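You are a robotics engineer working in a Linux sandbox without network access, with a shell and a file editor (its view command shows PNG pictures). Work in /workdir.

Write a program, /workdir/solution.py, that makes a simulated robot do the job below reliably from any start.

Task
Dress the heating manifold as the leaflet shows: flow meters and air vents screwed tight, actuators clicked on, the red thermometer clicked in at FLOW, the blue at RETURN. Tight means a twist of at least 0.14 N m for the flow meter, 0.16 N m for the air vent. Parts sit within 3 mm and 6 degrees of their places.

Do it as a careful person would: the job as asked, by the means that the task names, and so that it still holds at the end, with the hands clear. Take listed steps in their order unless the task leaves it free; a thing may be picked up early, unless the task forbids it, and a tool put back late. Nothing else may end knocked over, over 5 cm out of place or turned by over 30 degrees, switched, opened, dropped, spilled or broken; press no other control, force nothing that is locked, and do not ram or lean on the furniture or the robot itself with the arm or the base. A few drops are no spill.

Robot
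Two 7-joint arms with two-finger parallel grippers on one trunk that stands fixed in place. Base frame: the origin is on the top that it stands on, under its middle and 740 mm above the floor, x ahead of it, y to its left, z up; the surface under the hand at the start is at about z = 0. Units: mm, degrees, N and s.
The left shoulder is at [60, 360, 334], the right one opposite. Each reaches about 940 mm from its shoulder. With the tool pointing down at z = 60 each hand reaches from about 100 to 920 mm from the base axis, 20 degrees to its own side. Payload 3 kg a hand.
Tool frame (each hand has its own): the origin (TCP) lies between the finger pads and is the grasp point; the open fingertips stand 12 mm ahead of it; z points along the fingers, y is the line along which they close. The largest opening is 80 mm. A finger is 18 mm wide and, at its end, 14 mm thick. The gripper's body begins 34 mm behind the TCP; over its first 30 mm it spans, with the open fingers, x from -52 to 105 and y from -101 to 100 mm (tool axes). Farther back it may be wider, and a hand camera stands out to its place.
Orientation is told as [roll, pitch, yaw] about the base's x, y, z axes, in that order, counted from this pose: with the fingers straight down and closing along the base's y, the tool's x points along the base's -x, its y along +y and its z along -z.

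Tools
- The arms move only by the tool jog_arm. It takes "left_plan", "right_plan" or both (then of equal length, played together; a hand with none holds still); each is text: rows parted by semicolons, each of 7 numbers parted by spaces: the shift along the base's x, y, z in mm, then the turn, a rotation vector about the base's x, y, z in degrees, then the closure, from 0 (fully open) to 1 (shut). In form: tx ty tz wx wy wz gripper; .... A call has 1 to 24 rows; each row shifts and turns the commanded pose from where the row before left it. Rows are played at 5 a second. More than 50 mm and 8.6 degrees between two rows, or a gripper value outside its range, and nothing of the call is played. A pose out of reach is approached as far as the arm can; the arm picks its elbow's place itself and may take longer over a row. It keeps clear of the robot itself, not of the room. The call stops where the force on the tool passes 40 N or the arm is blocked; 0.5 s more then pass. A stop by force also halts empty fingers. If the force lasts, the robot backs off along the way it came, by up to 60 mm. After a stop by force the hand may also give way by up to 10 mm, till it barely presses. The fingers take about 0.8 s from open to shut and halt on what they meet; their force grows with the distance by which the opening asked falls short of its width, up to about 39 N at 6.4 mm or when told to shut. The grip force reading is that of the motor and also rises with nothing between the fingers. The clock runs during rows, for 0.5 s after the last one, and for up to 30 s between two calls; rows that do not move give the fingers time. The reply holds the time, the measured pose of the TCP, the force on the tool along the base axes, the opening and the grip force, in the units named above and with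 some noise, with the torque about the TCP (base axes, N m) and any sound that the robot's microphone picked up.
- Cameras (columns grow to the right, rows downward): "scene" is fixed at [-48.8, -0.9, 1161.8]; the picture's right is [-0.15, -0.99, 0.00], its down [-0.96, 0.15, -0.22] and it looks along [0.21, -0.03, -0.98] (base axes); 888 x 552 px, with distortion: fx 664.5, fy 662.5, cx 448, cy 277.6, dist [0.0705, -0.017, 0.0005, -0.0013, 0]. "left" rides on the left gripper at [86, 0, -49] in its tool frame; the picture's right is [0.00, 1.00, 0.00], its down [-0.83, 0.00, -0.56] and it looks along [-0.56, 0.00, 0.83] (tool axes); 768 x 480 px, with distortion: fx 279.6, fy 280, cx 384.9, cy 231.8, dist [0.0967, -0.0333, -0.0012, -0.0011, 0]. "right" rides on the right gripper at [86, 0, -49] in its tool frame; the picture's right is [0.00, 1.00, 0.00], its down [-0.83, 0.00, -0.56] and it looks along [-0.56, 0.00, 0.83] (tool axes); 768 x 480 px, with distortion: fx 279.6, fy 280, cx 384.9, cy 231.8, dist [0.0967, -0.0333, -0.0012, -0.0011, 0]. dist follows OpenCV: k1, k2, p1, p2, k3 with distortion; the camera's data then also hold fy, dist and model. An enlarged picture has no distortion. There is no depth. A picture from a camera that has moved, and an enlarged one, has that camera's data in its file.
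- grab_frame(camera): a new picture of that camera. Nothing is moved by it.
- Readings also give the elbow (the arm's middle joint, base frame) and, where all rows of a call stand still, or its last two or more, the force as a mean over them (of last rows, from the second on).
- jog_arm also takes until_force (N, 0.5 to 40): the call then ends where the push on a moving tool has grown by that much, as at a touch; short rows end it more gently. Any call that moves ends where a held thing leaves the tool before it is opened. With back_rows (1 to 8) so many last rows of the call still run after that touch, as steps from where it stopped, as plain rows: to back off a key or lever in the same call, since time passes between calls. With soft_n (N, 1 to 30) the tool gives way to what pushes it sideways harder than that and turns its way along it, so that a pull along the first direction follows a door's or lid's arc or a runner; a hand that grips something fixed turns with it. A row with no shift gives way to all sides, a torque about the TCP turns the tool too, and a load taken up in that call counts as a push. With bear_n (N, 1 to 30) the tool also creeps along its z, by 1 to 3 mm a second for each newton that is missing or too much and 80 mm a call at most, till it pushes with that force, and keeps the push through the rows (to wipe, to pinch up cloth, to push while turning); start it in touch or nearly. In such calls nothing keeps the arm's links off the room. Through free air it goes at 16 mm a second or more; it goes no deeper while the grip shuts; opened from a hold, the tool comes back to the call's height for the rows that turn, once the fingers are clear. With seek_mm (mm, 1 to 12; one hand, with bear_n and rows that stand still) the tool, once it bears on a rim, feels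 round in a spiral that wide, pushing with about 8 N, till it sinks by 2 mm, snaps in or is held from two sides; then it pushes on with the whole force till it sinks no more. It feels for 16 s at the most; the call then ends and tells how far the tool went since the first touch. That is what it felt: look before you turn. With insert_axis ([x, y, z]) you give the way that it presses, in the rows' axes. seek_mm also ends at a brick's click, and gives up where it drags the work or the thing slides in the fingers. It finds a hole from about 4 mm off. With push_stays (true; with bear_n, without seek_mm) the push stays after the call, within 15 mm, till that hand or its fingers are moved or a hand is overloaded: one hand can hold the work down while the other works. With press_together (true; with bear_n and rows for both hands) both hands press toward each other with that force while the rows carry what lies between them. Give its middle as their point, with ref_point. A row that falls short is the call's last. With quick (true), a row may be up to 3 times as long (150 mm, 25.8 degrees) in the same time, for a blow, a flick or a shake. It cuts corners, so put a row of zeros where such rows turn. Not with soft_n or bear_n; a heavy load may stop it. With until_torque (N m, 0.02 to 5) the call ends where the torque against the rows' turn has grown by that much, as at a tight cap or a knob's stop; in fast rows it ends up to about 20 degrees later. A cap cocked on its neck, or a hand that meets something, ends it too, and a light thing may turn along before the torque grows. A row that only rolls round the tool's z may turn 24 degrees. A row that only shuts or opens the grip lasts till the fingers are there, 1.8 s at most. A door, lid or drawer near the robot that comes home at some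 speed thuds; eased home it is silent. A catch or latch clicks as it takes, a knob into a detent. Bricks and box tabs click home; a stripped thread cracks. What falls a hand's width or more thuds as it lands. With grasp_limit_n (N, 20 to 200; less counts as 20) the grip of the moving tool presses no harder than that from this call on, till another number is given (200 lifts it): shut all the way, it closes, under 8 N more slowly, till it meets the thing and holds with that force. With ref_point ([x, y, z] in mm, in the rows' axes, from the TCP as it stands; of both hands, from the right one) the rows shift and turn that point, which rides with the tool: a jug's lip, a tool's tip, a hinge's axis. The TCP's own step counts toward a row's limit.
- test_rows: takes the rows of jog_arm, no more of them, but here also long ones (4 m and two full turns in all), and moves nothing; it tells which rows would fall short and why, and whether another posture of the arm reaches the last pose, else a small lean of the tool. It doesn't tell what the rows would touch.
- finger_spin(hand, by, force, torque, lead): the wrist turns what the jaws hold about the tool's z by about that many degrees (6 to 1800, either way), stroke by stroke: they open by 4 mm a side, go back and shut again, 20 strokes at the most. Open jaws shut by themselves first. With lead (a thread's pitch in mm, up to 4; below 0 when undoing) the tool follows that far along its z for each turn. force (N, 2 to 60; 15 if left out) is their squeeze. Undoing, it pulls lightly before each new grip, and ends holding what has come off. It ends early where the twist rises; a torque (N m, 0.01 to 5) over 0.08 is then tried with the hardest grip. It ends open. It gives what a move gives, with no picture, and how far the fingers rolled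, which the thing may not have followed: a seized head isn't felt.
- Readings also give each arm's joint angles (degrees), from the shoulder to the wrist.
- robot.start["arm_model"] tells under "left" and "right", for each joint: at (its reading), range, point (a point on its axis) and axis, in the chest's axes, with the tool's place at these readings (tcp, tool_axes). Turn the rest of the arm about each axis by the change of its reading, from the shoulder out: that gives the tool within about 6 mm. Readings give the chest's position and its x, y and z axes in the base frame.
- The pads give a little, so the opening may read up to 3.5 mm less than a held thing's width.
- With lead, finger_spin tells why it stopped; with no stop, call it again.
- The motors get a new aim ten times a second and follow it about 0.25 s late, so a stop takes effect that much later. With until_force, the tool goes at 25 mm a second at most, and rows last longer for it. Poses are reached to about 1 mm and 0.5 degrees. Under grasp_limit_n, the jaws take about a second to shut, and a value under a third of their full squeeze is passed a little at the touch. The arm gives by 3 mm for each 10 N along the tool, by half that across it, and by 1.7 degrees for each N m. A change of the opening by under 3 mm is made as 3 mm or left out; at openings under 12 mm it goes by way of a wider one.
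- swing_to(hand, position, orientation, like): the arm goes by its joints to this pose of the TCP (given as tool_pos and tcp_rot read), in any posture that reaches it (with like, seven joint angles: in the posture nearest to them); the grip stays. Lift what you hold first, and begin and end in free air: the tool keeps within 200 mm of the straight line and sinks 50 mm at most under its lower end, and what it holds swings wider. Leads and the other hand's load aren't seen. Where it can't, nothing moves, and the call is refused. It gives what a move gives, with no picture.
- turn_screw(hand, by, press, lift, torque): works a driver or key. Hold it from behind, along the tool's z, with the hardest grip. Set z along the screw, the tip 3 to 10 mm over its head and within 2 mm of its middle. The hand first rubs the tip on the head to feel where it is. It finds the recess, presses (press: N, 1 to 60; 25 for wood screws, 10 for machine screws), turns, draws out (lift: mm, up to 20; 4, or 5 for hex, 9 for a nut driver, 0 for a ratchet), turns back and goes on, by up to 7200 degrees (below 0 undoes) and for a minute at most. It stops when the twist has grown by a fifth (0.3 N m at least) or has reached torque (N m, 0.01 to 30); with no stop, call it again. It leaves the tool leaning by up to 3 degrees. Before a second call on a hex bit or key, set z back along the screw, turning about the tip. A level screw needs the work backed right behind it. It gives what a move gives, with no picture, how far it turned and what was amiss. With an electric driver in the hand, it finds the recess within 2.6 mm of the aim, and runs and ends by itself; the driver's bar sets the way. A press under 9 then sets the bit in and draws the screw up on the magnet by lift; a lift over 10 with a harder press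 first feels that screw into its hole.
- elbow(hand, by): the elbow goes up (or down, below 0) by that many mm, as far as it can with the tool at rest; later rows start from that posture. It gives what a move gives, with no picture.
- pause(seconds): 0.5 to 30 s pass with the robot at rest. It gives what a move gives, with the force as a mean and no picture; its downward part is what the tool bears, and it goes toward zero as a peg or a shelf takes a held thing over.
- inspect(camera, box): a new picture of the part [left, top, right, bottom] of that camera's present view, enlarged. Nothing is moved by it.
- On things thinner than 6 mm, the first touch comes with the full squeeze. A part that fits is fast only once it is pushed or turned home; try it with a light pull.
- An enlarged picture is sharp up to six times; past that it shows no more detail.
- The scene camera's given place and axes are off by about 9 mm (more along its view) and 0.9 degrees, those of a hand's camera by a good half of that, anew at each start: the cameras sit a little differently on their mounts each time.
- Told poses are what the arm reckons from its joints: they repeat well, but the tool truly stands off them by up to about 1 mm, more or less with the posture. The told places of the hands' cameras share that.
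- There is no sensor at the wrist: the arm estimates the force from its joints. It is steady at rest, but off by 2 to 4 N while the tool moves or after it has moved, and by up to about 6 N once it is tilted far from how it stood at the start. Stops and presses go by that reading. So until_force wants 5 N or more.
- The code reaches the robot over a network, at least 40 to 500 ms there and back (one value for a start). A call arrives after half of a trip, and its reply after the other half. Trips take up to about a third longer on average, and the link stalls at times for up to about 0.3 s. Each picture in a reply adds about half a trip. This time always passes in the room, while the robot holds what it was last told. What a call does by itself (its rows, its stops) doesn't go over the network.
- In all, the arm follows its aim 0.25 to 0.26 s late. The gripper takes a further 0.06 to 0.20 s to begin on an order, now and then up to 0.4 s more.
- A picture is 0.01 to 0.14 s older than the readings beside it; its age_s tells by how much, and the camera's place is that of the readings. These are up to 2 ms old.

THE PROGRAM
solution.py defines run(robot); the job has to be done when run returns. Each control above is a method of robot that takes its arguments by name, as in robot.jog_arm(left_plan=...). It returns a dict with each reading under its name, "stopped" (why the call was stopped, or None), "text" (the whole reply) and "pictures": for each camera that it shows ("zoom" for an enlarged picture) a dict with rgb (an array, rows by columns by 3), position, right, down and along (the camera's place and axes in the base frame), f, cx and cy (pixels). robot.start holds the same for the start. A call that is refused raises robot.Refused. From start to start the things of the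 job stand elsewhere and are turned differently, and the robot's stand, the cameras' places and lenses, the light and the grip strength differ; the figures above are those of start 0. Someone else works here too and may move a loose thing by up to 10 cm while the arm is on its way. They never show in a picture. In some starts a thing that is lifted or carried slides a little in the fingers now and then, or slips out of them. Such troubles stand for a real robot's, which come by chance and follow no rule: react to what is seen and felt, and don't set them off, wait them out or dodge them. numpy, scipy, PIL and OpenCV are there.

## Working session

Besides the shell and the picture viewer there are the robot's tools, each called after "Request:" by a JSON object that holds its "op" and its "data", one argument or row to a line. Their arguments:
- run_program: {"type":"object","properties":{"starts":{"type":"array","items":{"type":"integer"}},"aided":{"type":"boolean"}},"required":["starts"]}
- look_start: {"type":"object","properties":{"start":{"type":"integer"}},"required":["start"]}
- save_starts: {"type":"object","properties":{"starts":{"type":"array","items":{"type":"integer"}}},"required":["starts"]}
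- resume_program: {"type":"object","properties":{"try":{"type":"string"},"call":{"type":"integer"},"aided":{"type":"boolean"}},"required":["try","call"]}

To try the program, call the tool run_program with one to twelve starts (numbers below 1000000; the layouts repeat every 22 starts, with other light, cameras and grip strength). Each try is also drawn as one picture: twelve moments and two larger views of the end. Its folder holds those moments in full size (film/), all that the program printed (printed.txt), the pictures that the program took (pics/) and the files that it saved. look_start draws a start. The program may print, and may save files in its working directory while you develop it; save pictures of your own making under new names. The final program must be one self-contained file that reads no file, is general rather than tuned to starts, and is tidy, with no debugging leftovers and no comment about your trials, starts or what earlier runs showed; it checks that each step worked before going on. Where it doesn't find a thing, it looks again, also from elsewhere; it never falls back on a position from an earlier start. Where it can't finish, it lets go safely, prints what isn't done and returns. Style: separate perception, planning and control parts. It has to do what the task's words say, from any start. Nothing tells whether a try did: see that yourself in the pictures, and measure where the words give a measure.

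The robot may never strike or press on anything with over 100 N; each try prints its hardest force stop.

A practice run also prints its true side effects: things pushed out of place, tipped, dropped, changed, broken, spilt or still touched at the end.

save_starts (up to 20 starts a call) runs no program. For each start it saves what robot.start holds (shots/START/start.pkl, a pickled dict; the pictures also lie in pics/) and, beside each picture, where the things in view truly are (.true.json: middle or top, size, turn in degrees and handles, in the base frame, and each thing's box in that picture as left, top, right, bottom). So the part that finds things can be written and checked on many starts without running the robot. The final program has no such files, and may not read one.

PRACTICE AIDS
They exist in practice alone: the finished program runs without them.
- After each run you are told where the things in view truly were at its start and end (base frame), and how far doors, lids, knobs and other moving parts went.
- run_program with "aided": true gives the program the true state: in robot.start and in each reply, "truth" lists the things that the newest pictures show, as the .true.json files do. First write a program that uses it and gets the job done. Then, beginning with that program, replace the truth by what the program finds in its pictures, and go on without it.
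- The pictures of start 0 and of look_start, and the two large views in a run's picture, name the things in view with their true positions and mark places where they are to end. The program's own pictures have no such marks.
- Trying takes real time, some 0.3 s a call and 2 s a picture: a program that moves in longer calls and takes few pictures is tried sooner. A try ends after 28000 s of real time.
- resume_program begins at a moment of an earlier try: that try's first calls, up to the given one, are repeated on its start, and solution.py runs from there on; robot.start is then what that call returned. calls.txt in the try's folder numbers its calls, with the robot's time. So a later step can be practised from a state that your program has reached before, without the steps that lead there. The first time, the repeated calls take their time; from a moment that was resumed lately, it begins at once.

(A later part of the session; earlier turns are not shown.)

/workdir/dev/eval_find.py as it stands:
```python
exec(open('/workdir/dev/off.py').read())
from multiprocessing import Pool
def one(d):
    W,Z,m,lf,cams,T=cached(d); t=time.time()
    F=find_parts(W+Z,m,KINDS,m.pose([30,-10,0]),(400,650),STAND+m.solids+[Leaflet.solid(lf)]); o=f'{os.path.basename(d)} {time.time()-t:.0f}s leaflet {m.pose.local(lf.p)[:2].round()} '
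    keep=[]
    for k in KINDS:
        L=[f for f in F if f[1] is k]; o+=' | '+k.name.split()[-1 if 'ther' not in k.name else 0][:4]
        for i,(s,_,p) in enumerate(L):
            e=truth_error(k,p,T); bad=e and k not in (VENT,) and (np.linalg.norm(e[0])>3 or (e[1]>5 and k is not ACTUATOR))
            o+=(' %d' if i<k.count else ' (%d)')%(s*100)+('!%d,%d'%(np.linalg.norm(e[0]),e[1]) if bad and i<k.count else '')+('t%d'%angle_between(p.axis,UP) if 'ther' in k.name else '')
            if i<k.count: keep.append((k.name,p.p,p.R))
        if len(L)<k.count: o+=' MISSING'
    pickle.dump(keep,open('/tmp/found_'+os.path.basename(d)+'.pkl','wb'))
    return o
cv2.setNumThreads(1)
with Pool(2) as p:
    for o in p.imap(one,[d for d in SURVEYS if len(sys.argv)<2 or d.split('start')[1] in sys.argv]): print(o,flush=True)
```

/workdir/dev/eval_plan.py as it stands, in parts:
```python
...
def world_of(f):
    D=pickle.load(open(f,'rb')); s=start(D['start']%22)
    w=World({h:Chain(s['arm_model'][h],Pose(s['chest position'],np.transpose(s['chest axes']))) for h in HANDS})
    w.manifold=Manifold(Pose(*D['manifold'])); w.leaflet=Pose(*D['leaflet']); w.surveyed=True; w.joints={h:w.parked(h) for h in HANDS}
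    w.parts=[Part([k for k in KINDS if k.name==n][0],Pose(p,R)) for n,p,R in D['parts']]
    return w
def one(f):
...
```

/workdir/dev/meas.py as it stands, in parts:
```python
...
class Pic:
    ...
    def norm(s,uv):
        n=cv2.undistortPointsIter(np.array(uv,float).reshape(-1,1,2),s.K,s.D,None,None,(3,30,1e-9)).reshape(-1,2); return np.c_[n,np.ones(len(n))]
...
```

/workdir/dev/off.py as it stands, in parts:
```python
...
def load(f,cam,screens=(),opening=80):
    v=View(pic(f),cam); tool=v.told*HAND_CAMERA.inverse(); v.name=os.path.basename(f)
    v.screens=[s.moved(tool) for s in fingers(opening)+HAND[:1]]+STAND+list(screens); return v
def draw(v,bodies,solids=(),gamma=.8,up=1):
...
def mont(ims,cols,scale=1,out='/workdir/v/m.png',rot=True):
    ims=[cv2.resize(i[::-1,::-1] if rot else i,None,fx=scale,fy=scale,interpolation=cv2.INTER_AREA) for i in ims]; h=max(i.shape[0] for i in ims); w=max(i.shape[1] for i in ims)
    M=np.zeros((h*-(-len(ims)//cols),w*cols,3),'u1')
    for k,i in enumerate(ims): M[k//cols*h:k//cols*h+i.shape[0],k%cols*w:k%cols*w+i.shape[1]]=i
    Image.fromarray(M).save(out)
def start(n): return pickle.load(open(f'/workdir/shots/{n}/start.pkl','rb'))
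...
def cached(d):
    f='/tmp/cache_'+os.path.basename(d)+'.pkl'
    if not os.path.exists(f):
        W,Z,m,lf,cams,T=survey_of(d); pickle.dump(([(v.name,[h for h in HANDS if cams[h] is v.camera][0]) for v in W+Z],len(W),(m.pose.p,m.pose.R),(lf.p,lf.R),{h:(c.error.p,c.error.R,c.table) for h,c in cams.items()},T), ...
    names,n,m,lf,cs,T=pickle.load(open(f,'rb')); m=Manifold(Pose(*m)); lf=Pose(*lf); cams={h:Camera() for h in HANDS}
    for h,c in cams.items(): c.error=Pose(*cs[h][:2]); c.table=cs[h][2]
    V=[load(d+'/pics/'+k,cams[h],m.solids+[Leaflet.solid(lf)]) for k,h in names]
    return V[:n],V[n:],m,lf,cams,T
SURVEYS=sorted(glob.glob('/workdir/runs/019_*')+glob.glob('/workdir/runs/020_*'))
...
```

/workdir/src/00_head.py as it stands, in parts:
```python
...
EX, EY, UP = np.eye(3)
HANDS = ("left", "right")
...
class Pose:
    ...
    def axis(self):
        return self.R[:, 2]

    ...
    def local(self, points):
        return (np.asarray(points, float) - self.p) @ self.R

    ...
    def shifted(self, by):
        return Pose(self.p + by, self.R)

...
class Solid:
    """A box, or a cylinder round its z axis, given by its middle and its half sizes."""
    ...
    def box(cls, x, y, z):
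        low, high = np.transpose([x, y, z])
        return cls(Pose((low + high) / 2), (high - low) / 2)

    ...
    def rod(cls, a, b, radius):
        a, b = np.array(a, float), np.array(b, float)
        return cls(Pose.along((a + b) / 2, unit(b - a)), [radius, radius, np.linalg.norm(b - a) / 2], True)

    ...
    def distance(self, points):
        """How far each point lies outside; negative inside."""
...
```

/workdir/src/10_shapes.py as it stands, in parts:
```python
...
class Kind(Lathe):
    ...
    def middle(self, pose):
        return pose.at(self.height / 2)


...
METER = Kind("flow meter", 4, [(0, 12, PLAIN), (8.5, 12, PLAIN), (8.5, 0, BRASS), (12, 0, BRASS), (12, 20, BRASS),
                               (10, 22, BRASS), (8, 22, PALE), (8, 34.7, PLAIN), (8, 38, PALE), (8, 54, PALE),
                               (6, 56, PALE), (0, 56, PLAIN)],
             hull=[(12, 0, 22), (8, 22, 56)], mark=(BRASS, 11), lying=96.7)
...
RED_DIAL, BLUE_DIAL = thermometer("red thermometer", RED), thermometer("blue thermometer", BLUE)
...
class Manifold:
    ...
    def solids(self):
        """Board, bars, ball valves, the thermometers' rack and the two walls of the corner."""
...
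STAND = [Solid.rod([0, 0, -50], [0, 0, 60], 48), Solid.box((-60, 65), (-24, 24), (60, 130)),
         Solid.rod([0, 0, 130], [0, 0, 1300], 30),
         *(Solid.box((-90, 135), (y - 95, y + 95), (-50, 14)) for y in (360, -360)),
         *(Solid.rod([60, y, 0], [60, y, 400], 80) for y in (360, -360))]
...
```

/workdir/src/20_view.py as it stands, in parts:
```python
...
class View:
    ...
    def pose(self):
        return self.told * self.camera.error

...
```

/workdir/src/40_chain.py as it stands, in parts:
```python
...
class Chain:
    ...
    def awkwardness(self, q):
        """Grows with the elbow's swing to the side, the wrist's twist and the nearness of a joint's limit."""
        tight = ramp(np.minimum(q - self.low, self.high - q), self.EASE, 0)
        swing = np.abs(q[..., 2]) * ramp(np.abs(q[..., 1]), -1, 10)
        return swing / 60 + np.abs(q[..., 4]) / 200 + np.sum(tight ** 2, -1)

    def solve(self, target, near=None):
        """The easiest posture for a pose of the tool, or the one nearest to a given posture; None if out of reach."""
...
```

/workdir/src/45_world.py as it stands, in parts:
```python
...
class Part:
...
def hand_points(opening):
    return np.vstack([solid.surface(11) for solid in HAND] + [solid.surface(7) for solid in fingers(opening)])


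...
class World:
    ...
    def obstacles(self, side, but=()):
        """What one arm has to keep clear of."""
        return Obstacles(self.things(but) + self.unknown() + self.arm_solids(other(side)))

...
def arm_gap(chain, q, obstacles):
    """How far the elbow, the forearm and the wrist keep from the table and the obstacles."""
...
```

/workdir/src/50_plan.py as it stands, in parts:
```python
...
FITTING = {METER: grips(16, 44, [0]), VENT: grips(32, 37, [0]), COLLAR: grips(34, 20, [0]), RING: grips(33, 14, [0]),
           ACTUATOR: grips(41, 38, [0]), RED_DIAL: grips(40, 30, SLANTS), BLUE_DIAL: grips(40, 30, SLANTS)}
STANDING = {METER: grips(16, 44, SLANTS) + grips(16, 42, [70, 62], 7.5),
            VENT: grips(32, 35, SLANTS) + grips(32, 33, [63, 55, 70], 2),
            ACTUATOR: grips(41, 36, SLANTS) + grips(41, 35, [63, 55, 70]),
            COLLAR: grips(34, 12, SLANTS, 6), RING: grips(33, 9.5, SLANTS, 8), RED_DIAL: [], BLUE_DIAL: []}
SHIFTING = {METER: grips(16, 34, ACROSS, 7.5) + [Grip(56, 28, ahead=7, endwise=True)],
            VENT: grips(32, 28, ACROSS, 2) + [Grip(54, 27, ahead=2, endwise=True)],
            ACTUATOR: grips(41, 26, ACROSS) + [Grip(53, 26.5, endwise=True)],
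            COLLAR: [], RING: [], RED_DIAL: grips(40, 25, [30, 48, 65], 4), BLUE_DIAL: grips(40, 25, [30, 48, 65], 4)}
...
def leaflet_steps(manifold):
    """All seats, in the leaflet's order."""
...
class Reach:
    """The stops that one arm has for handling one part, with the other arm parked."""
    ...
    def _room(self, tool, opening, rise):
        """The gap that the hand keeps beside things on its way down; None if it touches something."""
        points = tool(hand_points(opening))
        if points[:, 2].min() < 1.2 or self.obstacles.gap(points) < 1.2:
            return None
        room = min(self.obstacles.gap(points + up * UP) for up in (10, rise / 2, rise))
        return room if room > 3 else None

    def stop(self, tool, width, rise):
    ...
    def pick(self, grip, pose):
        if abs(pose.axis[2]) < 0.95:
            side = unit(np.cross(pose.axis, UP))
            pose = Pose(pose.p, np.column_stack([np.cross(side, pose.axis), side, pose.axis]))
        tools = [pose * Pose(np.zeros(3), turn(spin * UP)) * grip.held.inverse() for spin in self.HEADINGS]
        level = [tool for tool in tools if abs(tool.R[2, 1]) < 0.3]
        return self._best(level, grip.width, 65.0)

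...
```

Request:
{"op": "run_program", "data": {
  "starts": [0,1,2,3,4,5]
}}

```text
start 0: the program ran to its end; ended at 46 s after 50 calls; force stops 0; side effects: none; picture: runs/021_start0/film.png
truly, at the start (base frame, mm): locking collar middle [149.0, 119.0, 8.0], turned 125.0 degrees; adapter ring middle [254.0, -422.0, 6.0], turned 124.0 degrees; locking collar middle [90.0, 160.0, 8.0], turned -8.0 degrees; adapter ring middle [172.0, -166.0, 6.0], turned -134.0 degrees; locking collar middle [213.0, 142.0, 8.0], turned -172.0 degrees; adapter ring middle [585.0, -314.0, 6.0], turned 143.0 degrees; locking collar middle [177.0, 25.0, 8.0], turned -61.0 degrees; adapter ring middle [294.0, -322.0, 6.0], turned -150.0 degrees; flow meter middle [353.0, 126.0, 11.0], turned 136.0 degrees; valve actuator middle [368.0, -325.0, 27.0], turned -66.0 degrees; flow meter middle [213.0, 209.0, 11.0], turned -69.0 degrees; valve actuator middle [377.0, -410.0, 21.0], turned -35.0 degrees; flow meter middle [454.0, 182.0, 11.0], turned 139.0 degrees; valve actuator middle [478.0, -328.0, 21.0], turned -125.0 degrees; flow meter middle [328.0, 299.0, 11.0], turned -170.0 degrees; valve actuator middle [515.0, -504.0, 21.0], turned -98.0 degrees
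truly, at the end (base frame, mm): locking collar middle [149.0, 119.0, 8.0], turned 125.0 degrees; adapter ring middle [254.0, -422.0, 6.0], turned 124.0 degrees; locking collar middle [90.0, 160.0, 8.0], turned -8.0 degrees; adapter ring middle [172.0, -166.0, 6.0], turned -134.0 degrees; locking collar middle [213.0, 142.0, 8.0], turned -172.0 degrees; adapter ring middle [585.0, -314.0, 6.0], turned 143.0 degrees; locking collar middle [177.0, 25.0, 8.0], turned -61.0 degrees; adapter ring middle [294.0, -322.0, 6.0], turned -150.0 degrees; flow meter middle [353.0, 126.0, 11.0], turned 136.0 degrees; valve actuator middle [368.0, -325.0, 27.0], turned -66.0 degrees; flow meter middle [213.0, 209.0, 11.0], turned -69.0 degrees; valve actuator middle [377.0, -410.0, 21.0], turned -35.0 degrees; flow meter middle [454.0, 182.0, 11.0], turned 139.0 degrees; valve actuator middle [478.0, -328.0, 21.0], turned -125.0 degrees; flow meter middle [328.0, 299.0, 11.0], turned -170.0 degrees; valve actuator middle [515.0, -504.0, 21.0], turned -98.0 degrees
20 [] 43

start 1: the program ran to its end; ended at 54 s after 54 calls; force stops 0; side effects: none; picture: runs/021_start1/film.png
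truly, at the start (base frame, mm): locking collar middle [25.0, 125.0, 8.0], turned -104.0 degrees; adapter ring middle [82.0, -138.0, 6.0], turned 173.0 degrees; locking collar middle [465.0, 212.0, 8.0], turned 6.0 degrees; adapter ring middle [122.0, -250.0, 6.0], turned -98.0 degrees; locking collar middle [139.0, -134.0, 8.0], turned 20.0 degrees; locking collar middle [338.0, 180.0, 8.0], turned 162.0 degrees; adapter ring middle [379.0, -490.0, 6.0], turned -24.0 degrees; flow meter middle [294.0, 88.0, 28.0], turned -110.0 degrees; valve actuator middle [216.0, -391.0, 27.0], turned -85.0 degrees; flow meter middle [257.0, 192.0, 11.0], turned 107.0 degrees; valve actuator middle [292.0, -433.0, 27.0], turned -96.0 degrees; flow meter middle [227.0, 86.0, 11.0], turned 178.0 degrees; valve actuator middle [381.0, -388.0, 21.0], turned -18.0 degrees; flow meter middle [354.0, 107.0, 11.0], turned 92.0 degrees; valve actuator middle [503.0, -399.0, 21.0], turned 28.0 degrees; air vent middle [404.0, -194.0, 27.0], turned -75.0 degrees
truly, at the end (base frame, mm): locking collar middle [25.0, 125.0, 8.0], turned -104.0 degrees; adapter ring middle [82.0, -138.0, 6.0], turned 173.0 degrees; locking collar middle [465.0, 212.0, 8.0], turned 6.0 degrees; adapter ring middle [122.0, -250.0, 6.0], turned -98.0 degrees; locking collar middle [139.0, -134.0, 8.0], turned 20.0 degrees; adapter ring middle [108.0, -496.0, 6.0], turned -86.0 degrees; locking collar middle [338.0, 180.0, 8.0], turned 162.0 degrees; adapter ring middle [379.0, -490.0, 6.0], turned -24.0 degrees; flow meter middle [294.0, 88.0, 28.0], turned -110.0 degrees; valve actuator middle [216.0, -391.0, 27.0], turned -85.0 degrees; flow meter middle [257.0, 192.0, 11.0], turned 107.0 degrees; valve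 actuator middle [292.0, -433.0, 27.0], turned -96.0 degrees; flow meter middle [227.0, 86.0, 11.0], turned 178.0 degrees; valve actuator middle [381.0, -388.0, 21.0], turned -18.0 degrees; flow meter middle [354.0, 107.0, 11.0], turned 92.0 degrees; valve actuator middle [503.0, -399.0, 21.0], turned 28.0 degrees
20 [] 44

start 2: the program ran to its end; ended at 53 s after 53 calls; force stops 0; side effects: none; picture: runs/021_start2/film.png
truly, at the start (base frame, mm): locking collar middle [285.0, 201.0, 8.0], turned 41.0 degrees; adapter ring middle [182.0, -540.0, 6.0], turned 145.0 degrees; locking collar middle [176.0, -33.0, 8.0], turned 33.0 degrees; adapter ring middle [324.0, -466.0, 6.0], turned -85.0 degrees; locking collar middle [171.0, -163.0, 8.0], turned 88.0 degrees; adapter ring middle [158.0, -252.0, 6.0], turned 19.0 degrees; locking collar middle [117.0, 198.0, 8.0], turned 152.0 degrees; adapter ring middle [436.0, -235.0, 6.0], turned -11.0 degrees; flow meter middle [290.0, 112.0, 11.0], turned 57.0 degrees; valve actuator middle [252.0, -410.0, 21.0], turned 106.0 degrees; flow meter middle [515.0, 206.0, 11.0], turned 55.0 degrees; valve actuator middle [321.0, -590.0, 21.0], turned -18.0 degrees; flow meter middle [388.0, 115.0, 11.0], turned 127.0 degrees; valve actuator middle [546.0, -407.0, 21.0], turned -149.0 degrees; flow meter middle [400.0, 239.0, 11.0], turned 170.0 degrees; valve actuator middle [453.0, -417.0, 21.0], turned -80.0 degrees
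truly, at the end (base frame, mm): locking collar middle [285.0, 201.0, 8.0], turned 41.0 degrees; adapter ring middle [182.0, -540.0, 6.0], turned 145.0 degrees; locking collar middle [176.0, -33.0, 8.0], turned 33.0 degrees; adapter ring middle [324.0, -466.0, 6.0], turned -85.0 degrees; locking collar middle [171.0, -163.0, 8.0], turned 88.0 degrees; adapter ring middle [158.0, -252.0, 6.0], turned 19.0 degrees; locking collar middle [117.0, 198.0, 8.0], turned 152.0 degrees; adapter ring middle [436.0, -235.0, 6.0], turned -11.0 degrees; flow meter middle [290.0, 112.0, 11.0], turned 57.0 degrees; valve actuator middle [252.0, -410.0, 21.0], turned 106.0 degrees; flow meter middle [515.0, 206.0, 11.0], turned 55.0 degrees; valve actuator middle [321.0, -590.0, 21.0], turned -18.0 degrees; flow meter middle [388.0, 115.0, 11.0], turned 127.0 degrees; valve actuator middle [546.0, -407.0, 21.0], turned -149.0 degrees; flow meter middle [400.0, 239.0, 11.0], turned 170.0 degrees; valve actuator middle [453.0, -417.0, 21.0], turned -80.0 degrees
20 [] 42

start 3: the program ran to its end; ended at 62 s after 54 calls; force stops 0; side effects: none; picture: runs/021_start3/film.png
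truly, at the start (base frame, mm): locking collar middle [289.0, 329.0, 8.0], turned -180.0 degrees; locking collar middle [394.0, 364.0, 8.0], turned -179.0 degrees; adapter ring middle [89.0, -227.0, 6.0], turned 85.0 degrees; adapter ring middle [549.0, -263.0, 6.0], turned 72.0 degrees; locking collar middle [476.0, 386.0, 8.0], turned 14.0 degrees; adapter ring middle [104.0, 7.0, 6.0], turned 20.0 degrees; flow meter middle [351.0, 287.0, 28.0], turned -122.0 degrees; valve actuator middle [361.0, -185.0, 27.0], turned -114.0 degrees; flow meter middle [231.0, 361.0, 11.0], turned -114.0 degrees; valve actuator middle [329.0, -353.0, 21.0], turned 56.0 degrees; flow meter middle [447.0, 312.0, 28.0], turned -55.0 degrees; valve actuator middle [449.0, -216.0, 21.0], turned -90.0 degrees; flow meter middle [286.0, 379.0, 28.0], turned -85.0 degrees; valve actuator middle [442.0, -301.0, 21.0], turned 44.0 degrees; air vent middle [474.0, 0.0, 16.0], turned 45.0 degrees; red thermometer middle [465.0, 107.0, 22.0], turned -90.0 degrees
truly, at the end (base frame, mm): locking collar middle [289.0, 329.0, 8.0], turned -180.0 degrees; adapter ring middle [210.0, 62.0, 6.0], turned 77.0 degrees; locking collar middle [394.0, 364.0, 8.0], turned -179.0 degrees; adapter ring middle [89.0, -227.0, 6.0], turned 85.0 degrees; locking collar middle [198.0, 137.0, 8.0], turned -4.0 degrees; locking collar middle [476.0, 386.0, 8.0], turned 14.0 degrees; adapter ring middle [104.0, 7.0, 6.0], turned 20.0 degrees; flow meter middle [351.0, 287.0, 28.0], turned -122.0 degrees; valve actuator middle [361.0, -185.0, 27.0], turned -114.0 degrees; flow meter middle [231.0, 361.0, 11.0], turned -114.0 degrees; valve actuator middle [329.0, -353.0, 21.0], turned 56.0 degrees; flow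 meter middle [447.0, 312.0, 28.0], turned -55.0 degrees; valve actuator middle [449.0, -216.0, 21.0], turned -90.0 degrees; flow meter middle [286.0, 379.0, 28.0], turned -85.0 degrees; valve actuator middle [442.0, -301.0, 21.0], turned 44.0 degrees; air vent middle [474.0, 0.0, 16.0], turned 45.0 degrees
20 [] 40

start 4: the program ran to its end; ended at 60 s after 52 calls; force stops 0; side effects: none; picture: runs/021_start4/film.png
truly, at the start (base frame, mm): locking collar middle [161.0, 6.0, 8.0], turned 3.0 degrees; adapter ring middle [231.0, -421.0, 6.0], turned -19.0 degrees; locking collar middle [336.0, 186.0, 8.0], turned 21.0 degrees; adapter ring middle [463.0, -316.0, 6.0], turned -49.0 degrees; locking collar middle [307.0, 307.0, 8.0], turned -20.0 degrees; adapter ring middle [567.0, -500.0, 6.0], turned -11.0 degrees; locking collar middle [165.0, -123.0, 8.0], turned -40.0 degrees; adapter ring middle [181.0, -341.0, 6.0], turned -76.0 degrees; flow meter middle [361.0, 110.0, 28.0], turned -102.0 degrees; valve actuator middle [325.0, -392.0, 21.0], turned 142.0 degrees; flow meter middle [135.0, 120.0, 11.0], turned -8.0 degrees; valve actuator middle [290.0, -547.0, 21.0], turned 30.0 degrees; flow meter middle [498.0, 76.0, 28.0], turned -121.0 degrees; valve actuator middle [418.0, -389.0, 21.0], turned -150.0 degrees; flow meter middle [262.0, 145.0, 11.0], turned -121.0 degrees; valve actuator middle [431.0, -516.0, 21.0], turned -72.0 degrees
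truly, at the end (base frame, mm): locking collar middle [161.0, 6.0, 8.0], turned 3.0 degrees; adapter ring middle [231.0, -421.0, 6.0], turned -19.0 degrees; locking collar middle [336.0, 186.0, 8.0], turned 21.0 degrees; adapter ring middle [463.0, -316.0, 6.0], turned -49.0 degrees; locking collar middle [307.0, 307.0, 8.0], turned -20.0 degrees; adapter ring middle [567.0, -500.0, 6.0], turned -11.0 degrees; locking collar middle [165.0, -123.0, 8.0], turned -40.0 degrees; adapter ring middle [181.0, -341.0, 6.0], turned -76.0 degrees; flow meter middle [361.0, 110.0, 28.0], turned -102.0 degrees; valve actuator middle [325.0, -392.0, 21.0], turned 142.0 degrees; flow meter middle [135.0, 120.0, 11.0], turned -8.0 degrees; valve actuator middle [290.0, -547.0, 21.0], turned 30.0 degrees; flow meter middle [498.0, 76.0, 28.0], turned -121.0 degrees; valve actuator middle [418.0, -389.0, 21.0], turned -150.0 degrees; flow meter middle [262.0, 145.0, 11.0], turned -121.0 degrees; valve actuator middle [431.0, -516.0, 21.0], turned -72.0 degrees
20 [] 42

start 5: the program ran to its end; ended at 55 s after 50 calls; force stops 0; side effects: none; picture: runs/021_start5/film.png
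truly, at the start (base frame, mm): locking collar middle [77.0, 241.0, 8.0], turned 19.0 degrees; adapter ring middle [190.0, -63.0, 6.0], turned 35.0 degrees; locking collar middle [214.0, 336.0, 8.0], turned -160.0 degrees; adapter ring middle [213.0, -248.0, 6.0], turned 145.0 degrees; locking collar middle [561.0, 159.0, 8.0], turned -147.0 degrees; adapter ring middle [454.0, -496.0, 6.0], turned 129.0 degrees; locking collar middle [174.0, 107.0, 8.0], turned 153.0 degrees; flow meter middle [365.0, 119.0, 11.0], turned -28.0 degrees; valve actuator middle [236.0, -361.0, 21.0], turned 171.0 degrees; flow meter middle [363.0, 265.0, 11.0], turned 68.0 degrees; valve actuator middle [328.0, -356.0, 21.0], turned -165.0 degrees; flow meter middle [336.0, 192.0, 28.0], turned -56.0 degrees; valve actuator middle [411.0, -312.0, 27.0], turned -90.0 degrees; flow meter middle [547.0, 230.0, 11.0], turned 148.0 degrees; valve actuator middle [333.0, -519.0, 21.0], turned 109.0 degrees; air vent middle [487.0, -130.0, 27.0], turned -85.0 degrees
truly, at the end (base frame, mm): locking collar middle [77.0, 241.0, 8.0], turned 19.0 degrees; adapter ring middle [190.0, -63.0, 6.0], turned 35.0 degrees; locking collar middle [214.0, 336.0, 8.0], turned -160.0 degrees; adapter ring middle [213.0, -248.0, 6.0], turned 145.0 degrees; locking collar middle [561.0, 159.0, 8.0], turned -147.0 degrees; adapter ring middle [454.0, -496.0, 6.0], turned 129.0 degrees; locking collar middle [174.0, 107.0, 8.0], turned 153.0 degrees; adapter ring middle [124.0, -491.0, 6.0], turned 126.0 degrees; flow meter middle [365.0, 119.0, 11.0], turned -28.0 degrees; valve actuator middle [236.0, -361.0, 21.0], turned 171.0 degrees; flow meter middle [363.0, 265.0, 11.0], turned 68.0 degrees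; valve actuator middle [328.0, -356.0, 21.0], turned -165.0 degrees; flow meter middle [336.0, 192.0, 28.0], turned -56.0 degrees; valve actuator middle [411.0, -312.0, 27.0], turned -90.0 degrees; flow meter middle [547.0, 230.0, 11.0], turned 148.0 degrees; valve actuator middle [333.0, -519.0, 21.0], turned 109.0 degrees
20 [] 45
```

```bash
cd /workdir && cat > dev/collect.py <<'E'
import glob,pickle,re,os
for f in sorted(glob.glob('/workdir/runs/*/world.pkl')):
    n=int(re.search(r'start(\d+)',f).group(1)); D=pickle.load(open(f,'rb')); D['start']=n; D['run']=os.path.dirname(f)
    o=f'/workdir/dev/worlds/{n%22}.pkl'
    if not os.path.exists(o): pickle.dump(D,open(o,'wb'))
E
python3 dev/collect.py; sed -i 's/(400,650),STAND/(330,650),STAND/; s/m.pose(\[30,-10,0\])/m.pose([45,-10,0])/' dev/eval_find.py; OMP_NUM_THREADS=1 python3 dev/eval_find.py 8 9 10 13 14 16 20; python3 - <<'E'
exec(open('/workdir/dev/off.py').read())
for d in SURVEYS:
    n=int(d.split('start')[1])
    if n in (8,9,10,13,14,16,20):
        W,Z,m,lf,cams,T=cached(d)
        pickle.dump(dict(start=n,manifold=(m.pose.p,m.pose.R),leaflet=(lf.p,lf.R),parts=pickle.load(open('/tmp/found_'+os.path.basename(d)+'.pkl','rb'))),open(f'dev/worlds/{n}.pkl','wb'))
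E
OMP_NUM_THREADS=1 timeout 400 python3 dev/eval_plan.py 0 1
```

```text
019_start20 32s leaflet [233. -44.]  | mete 78 78 76 70 | vent 74 71 | coll 95 95 92 89 | red 86t0 | blue 85t46 | ring 83 76 73 71 | actu 74!6,145 71 67 65 (59)
020_start10 30s leaflet [237. -75.]  | mete 76 76 75 73 | vent 79 66 | coll 95 94 92 92 | red 93t0 | blue 85t0 | ring 80 77 70 65 | actu 76 76 71 65 (56)
020_start13 30s leaflet [235. -89.]  | mete 81 80 76 76 | vent 82 71 | coll 94 94 94 93 | red 94t0 | blue 85t46 | ring 84 79 77 72 | actu 80 74 73 72 (48)
020_start14 33s leaflet [ 244. -113.]  | mete 74 71 65 MISSING | vent 87 82 | coll 92 91 91 91 | red 95t0 | blue 88t0 | ring 78 74 73 71 | actu 75 73 73 73 (48) (45)
020_start16 29s leaflet [238. -93.]  | mete 82!0,48 77!0,48 73 62!2,6 | vent 87 83 | coll 96 94 93 92 | red 94t0 | blue 85t0 | ring 79 79 75 74 | actu 80 76 71 70
020_start8 32s leaflet [249. -88.]  | mete 76!1,48 72 71 71 | vent 84 66 | coll 94 94 93 93 | red 96t0 | blue 65t0 | ring 87 85 73 70 | actu 76 73 72 72 (50)
020_start9 34s leaflet [236. -75.]  | mete 73 69 65 65 | vent 87 77 | coll 92 92 92 91 | red 95t0 | blue 72t0 | ring 87 81 76 73 | actu 78 76 75 73
0:  Lm^70 Rm **NO flow meter 2 [([212.0, 209.0, 11.0], -70, 97), ([328.0, 298.0, 11.0], -167, 97), ([353.0, 126.0, 11.0], 136, 97)] **NO flow meter 3 [([212.0, 209.0, 11.0], -70, 97), ([328.0, 298.0, 11.0], -167, 97), ([353.0, 126.0, 11.0], 136, 97)] **NO flow meter 4 [([212.0, 209.0, 11.0], -70, 97), ([328.0, 298.0, 11.0], -167, 97), ([353.0, 126.0, 11.0], 136, 97)] Lv Rv~110 Rv~90 Rv~-90 Rv^63(1.9,0.5) Rc Rc Lc Rc **NO red thermometer at FLOW [([465.0, -43.0, 23.0], -166, 0)] RT15 Lr Lr^15!R2 Lr Lr^-15 Lr Rr^-30!R1!R2 Lr La Ra^63 Ra La^70 La Ra~90 Ra~-90 Ra~90 Ra~90  [153s max 22s]
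1:  Rm Rm^70 Rm **NO flow meter 3 [([227.0, 87.0, 11.0], 178, 96), ([354.0, 108.0, 11.0], 92, 97)] **NO flow meter 4 [([227.0, 87.0, 11.0], 178, 96), ([354.0, 108.0, 11.0], 92, 97)] Lv Lv Rc Lc Lc Lc^45(1.9,0.2)!R1!R2 Lc **NO red thermometer at FLOW [([416.0, -92.0, 22.0], -135, 0)] LT Rr Lr^15 Lr **NO adapter ring 3 [([109.0, -496.0, 6.0], -61, 0), ([121.0, -250.0, 5.0], 125, 0)] **NO adapter ring 4 [([109.0, -496.0, 6.0], -61, 0), ([121.0, -250.0, 5.0], 125, 0)] La^-15 La Ra^63 La!R1 Ra^70 La!R1 Ra~e Ra~90 Ra~90 Ra~-90  [128s max 22s]
```

```bash
cd /workdir && cat > dev/why.py <<'E'
exec(open('/workdir/dev/eval_plan.py').read().split("def one(f)")[0])
def why(r,tool,width,rise):
    if tool.axis[2]>-.25: return 'up'
    P=tool(hand_points(width+8))
    if P[:,2].min()<1.2: return 'table%.0f'%P[:,2].min()
    if r.obstacles.gap(P)<1.2:
        i=int(np.argmin([s.distance(P).min() for s in r.obstacles.solids])); return 'hit%d@%s'%(i,','.join('%d'%x for x in tool.local(P[r.obstacles.solids[i].distance(P).argmin()])))
    if r._room(tool,width+8,rise) is None: return 'room'
    low=r.chain.solve(tool)
    if low is None: return 'ik'
    high=r.chain.solve(tool.shifted(rise*UP),low)
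    if high is None or np.abs(high-low).max()>35: return 'ik2'
    gap=min(arm_gap(r.chain,q,r.obstacles) for q in (low,high)); aw=max(r.chain.awkwardness(q) for q in (low,high))
    if gap<8: return 'arm%.0f'%gap
    return ('awk%.1f'%aw+str(low.round().astype(int).tolist())) if aw>1.6 else 'OK%.1f'%r.stop(tool,width,rise).cost
def picks(w,part,G,sides=HANDS):
    for g in G:
        for sd in sides:
            r=Reach(w,sd,part); out=[]; r._best=lambda tools,width,rise:[why(r,t,width,rise) for t in tools]
            print(g.tilt,g.endwise*'e',sd,' '.join(x for x in r.pick(g,part.pose) if x!='up'))
def near(w,xy): return min(w.parts,key=lambda p:np.linalg.norm(p.middle[:2]-xy))
E
OMP_NUM_THREADS=1 python3 - <<'E'
exec(open('/workdir/dev/why.py').read())
w=world_of('dev/worlds/0.pkl'); print(w.chains['left'].low,w.chains['left'].high)
for xy in ((212,209),(328,298),(353,126)):
    print(xy); picks(w,near(w,xy),STANDING[METER][-2:]+SHIFTING[METER])
for s in leaflet_steps(w.manifold)[:4]: w.parts.append(Part(METER,s.pose,True))
picks(w,near(w,(465,-43)),FITTING[RED_DIAL][:2],['right'])
E
```

```text
[-160.  -95. -160.   10. -160.  -29. -205.] [160.  95. 160. 170. 160. 175. 115.]
(212, 209)
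70  left table1 table-6 table-6
70  right table1 table-6 table-6
62  left table-6 table-10 table-10
62  right table-6 table-10 table-10
90  left awk2.5[42, 24, 17, 153, 141, -13, 27] table-2 table-2
90  right OK0.2 table-2 table-2
-90  left table-2 awk2.5[42, 24, 17, 153, 141, -13, -153] table-2
-90  right table-2 OK1.3 table-2
70  left hit13@110,-12,-62 table-5 table-5
70  right hit13@110,-12,-62 table-5 table-5
-70  left table-5 OK1.3 table-5
-70  right table-5 OK0.6 table-5
110  left ik2 table-3 table-3
110  right OK0.3 table-3 table-3
-110  left table-3 ik2 table-3
-110  right table-3 OK1.4 table-3
0.0 e left table-79 table-52 table-25 table-4 table-2 table0 table-2 table-4 table-5 table-11 table-29
0.0 e right table-79 table-52 table-25 table-4 table-2 table0 table-2 table-4 table-5 table-11 table-29
(328, 298)
70  left table1 table-6 table-6
70  right table1 table-6 table-6
62  left table-6 table-10 table-10
62  right table-6 table-10 table-10
90  left awk1.7[43, 22, -12, 154, 140, 0, -96] table-2 table-2
90  right OK0.2 table-2 table-2
-90  left table-2 ik2 table-2
-90  right table-2 OK0.2 table-2
70  left awk2.3[15, 14, 0, 164, -150, 25, -182] table-5 table-5
70  right OK0.5 table-5 table-5
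-70  left table-5 awk1.6[15, 14, 0, 164, -150, 25, -2] table-5
-70  right table-5 OK0.4 table-5
110  left ik2 table-3 table-3
110  right OK0.1 table-3 table-3
-110  left table-3 ik2 table-3
-110  right table-3 OK0.3 table-3
0.0 e left table-79 table-52 table-25 table-4 table-2 table0 table-2 table-4 table-5 table-11 table-29
0.0 e right table-79 table-52 table-25 table-4 table-2 table0 table-2 table-4 table-5 table-11 table-29
(353, 126)
70  left hit13@-20,-90,-34 table-5 table-5
70  right hit13@-20,-90,-34 table-5 table-5
62  left table-6 table-9 table-9
62  right table-6 table-9 table-9
90  left hit13@0,-90,-34 table-2 table-2
90  right hit13@0,-90,-34 table-2 table-2
-90  left table-2 hit13@0,90,-34 table-2
-90  right table-2 hit13@0,90,-34 table-2
70  left hit14@-10,-90,-33 table-4 table-4
70  right hit14@-10,-90,-33 table-4 table-4
-70  left table-4 hit14@10,90,-33 table-4
-70  right table-4 hit14@10,90,-33 table-4
110  left hit12@-52,-22,-45 table-3 table-3
110  right hit12@-52,-22,-45 table-3 table-3
-110  left table-3 hit13@0,101,-34 table-3
-110  right table-3 hit13@0,101,-34 table-3
0.0 e left table-79 table-51 table-25 table-3 table-1 table1 table-1 table-3 table-4 table-10 table-28
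0.0 e right table-79 table-51 table-25 table-3 table-1 table1 table-1 table-3 table-4 table-10 table-28
0  right hit60@90,-13,-43 hit60@90,0,-43 hit63@110,-13,-62 hit63@110,12,-62 hit58@21,90,-43 hit58@0,101,-43 hit60@21,90,-43 hit17@0,90,-33 hit60@-20,90,-43 hit8@-8,-24,12 hit8@-9,-23,12 hit8@-8,-24,11 hit8@-8,-24,11 hit8@-8,-27,11 hit8@-4,-24,12 hit8@9,-31,12 hit58@-21,-90,-43 hit58@0,-101,-43 hit60@-20,-90,-43 hit17@0,-90,-34 hit60@21,-90,-43 hit8@8,24,12 hit58@90,-13,-43 hit58@95,6,-40
15  right hit8@-9,23,11 hit61@107,0,-56 hit8@-9,39,12 hit8@-8,24,12 hit15@-20,-100,-34 hit15@-21,-101,-34 hit58@-21,90,-52 hit60@10,90,-34 hit60@-20,90,-43 hit11@-20,101,-34 hit63@-21,101,-89 hit8@-9,-24,11 hit8@-8,-24,12 hit8@-9,-35,11 hit11@-20,-100,-33 hit59@-21,-80,-89 hit58@-10,-100,-43 hit58@10,-90,-33 hit15@-20,100,-34 hit15@-21,101,-34 hit15@-21,101,-34 room hit59@107,-13,-56 hit59@107,6,-56
```

```bash
cd /workdir && OMP_NUM_THREADS=1 python3 - <<'E'
exec(open('/workdir/dev/off.py').read())
d=[d for d in SURVEYS if d.endswith('start1')][0]
W,Z,m,lf,cams,T=cached(d)
S=[Solid.box((-90,132),(y-95,y+95),(0,14)) for y in (360,-360)]+[Solid.rod([60,y,a],[60,y,b],r) for y in (360,-360) for a,b,r in ((14,60,72),(140,200,58))]+STAND[:2]
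for v in W: v.screens=[]; v.__dict__.pop('depth',None)
print([v.name for v in W])
mont([draw(W[i],[],S) for i in (1,2,8,9)],2)
E
```

```text
['005_left.png', '008_left.png', '012_left.png', '015_left.png', '020_left.png', '024_left.png', '029_left.png', '037_right.png', '040_right.png', '045_right.png', '049_right.png', '053_right.png', '058_right.png', '062_right.png']
```

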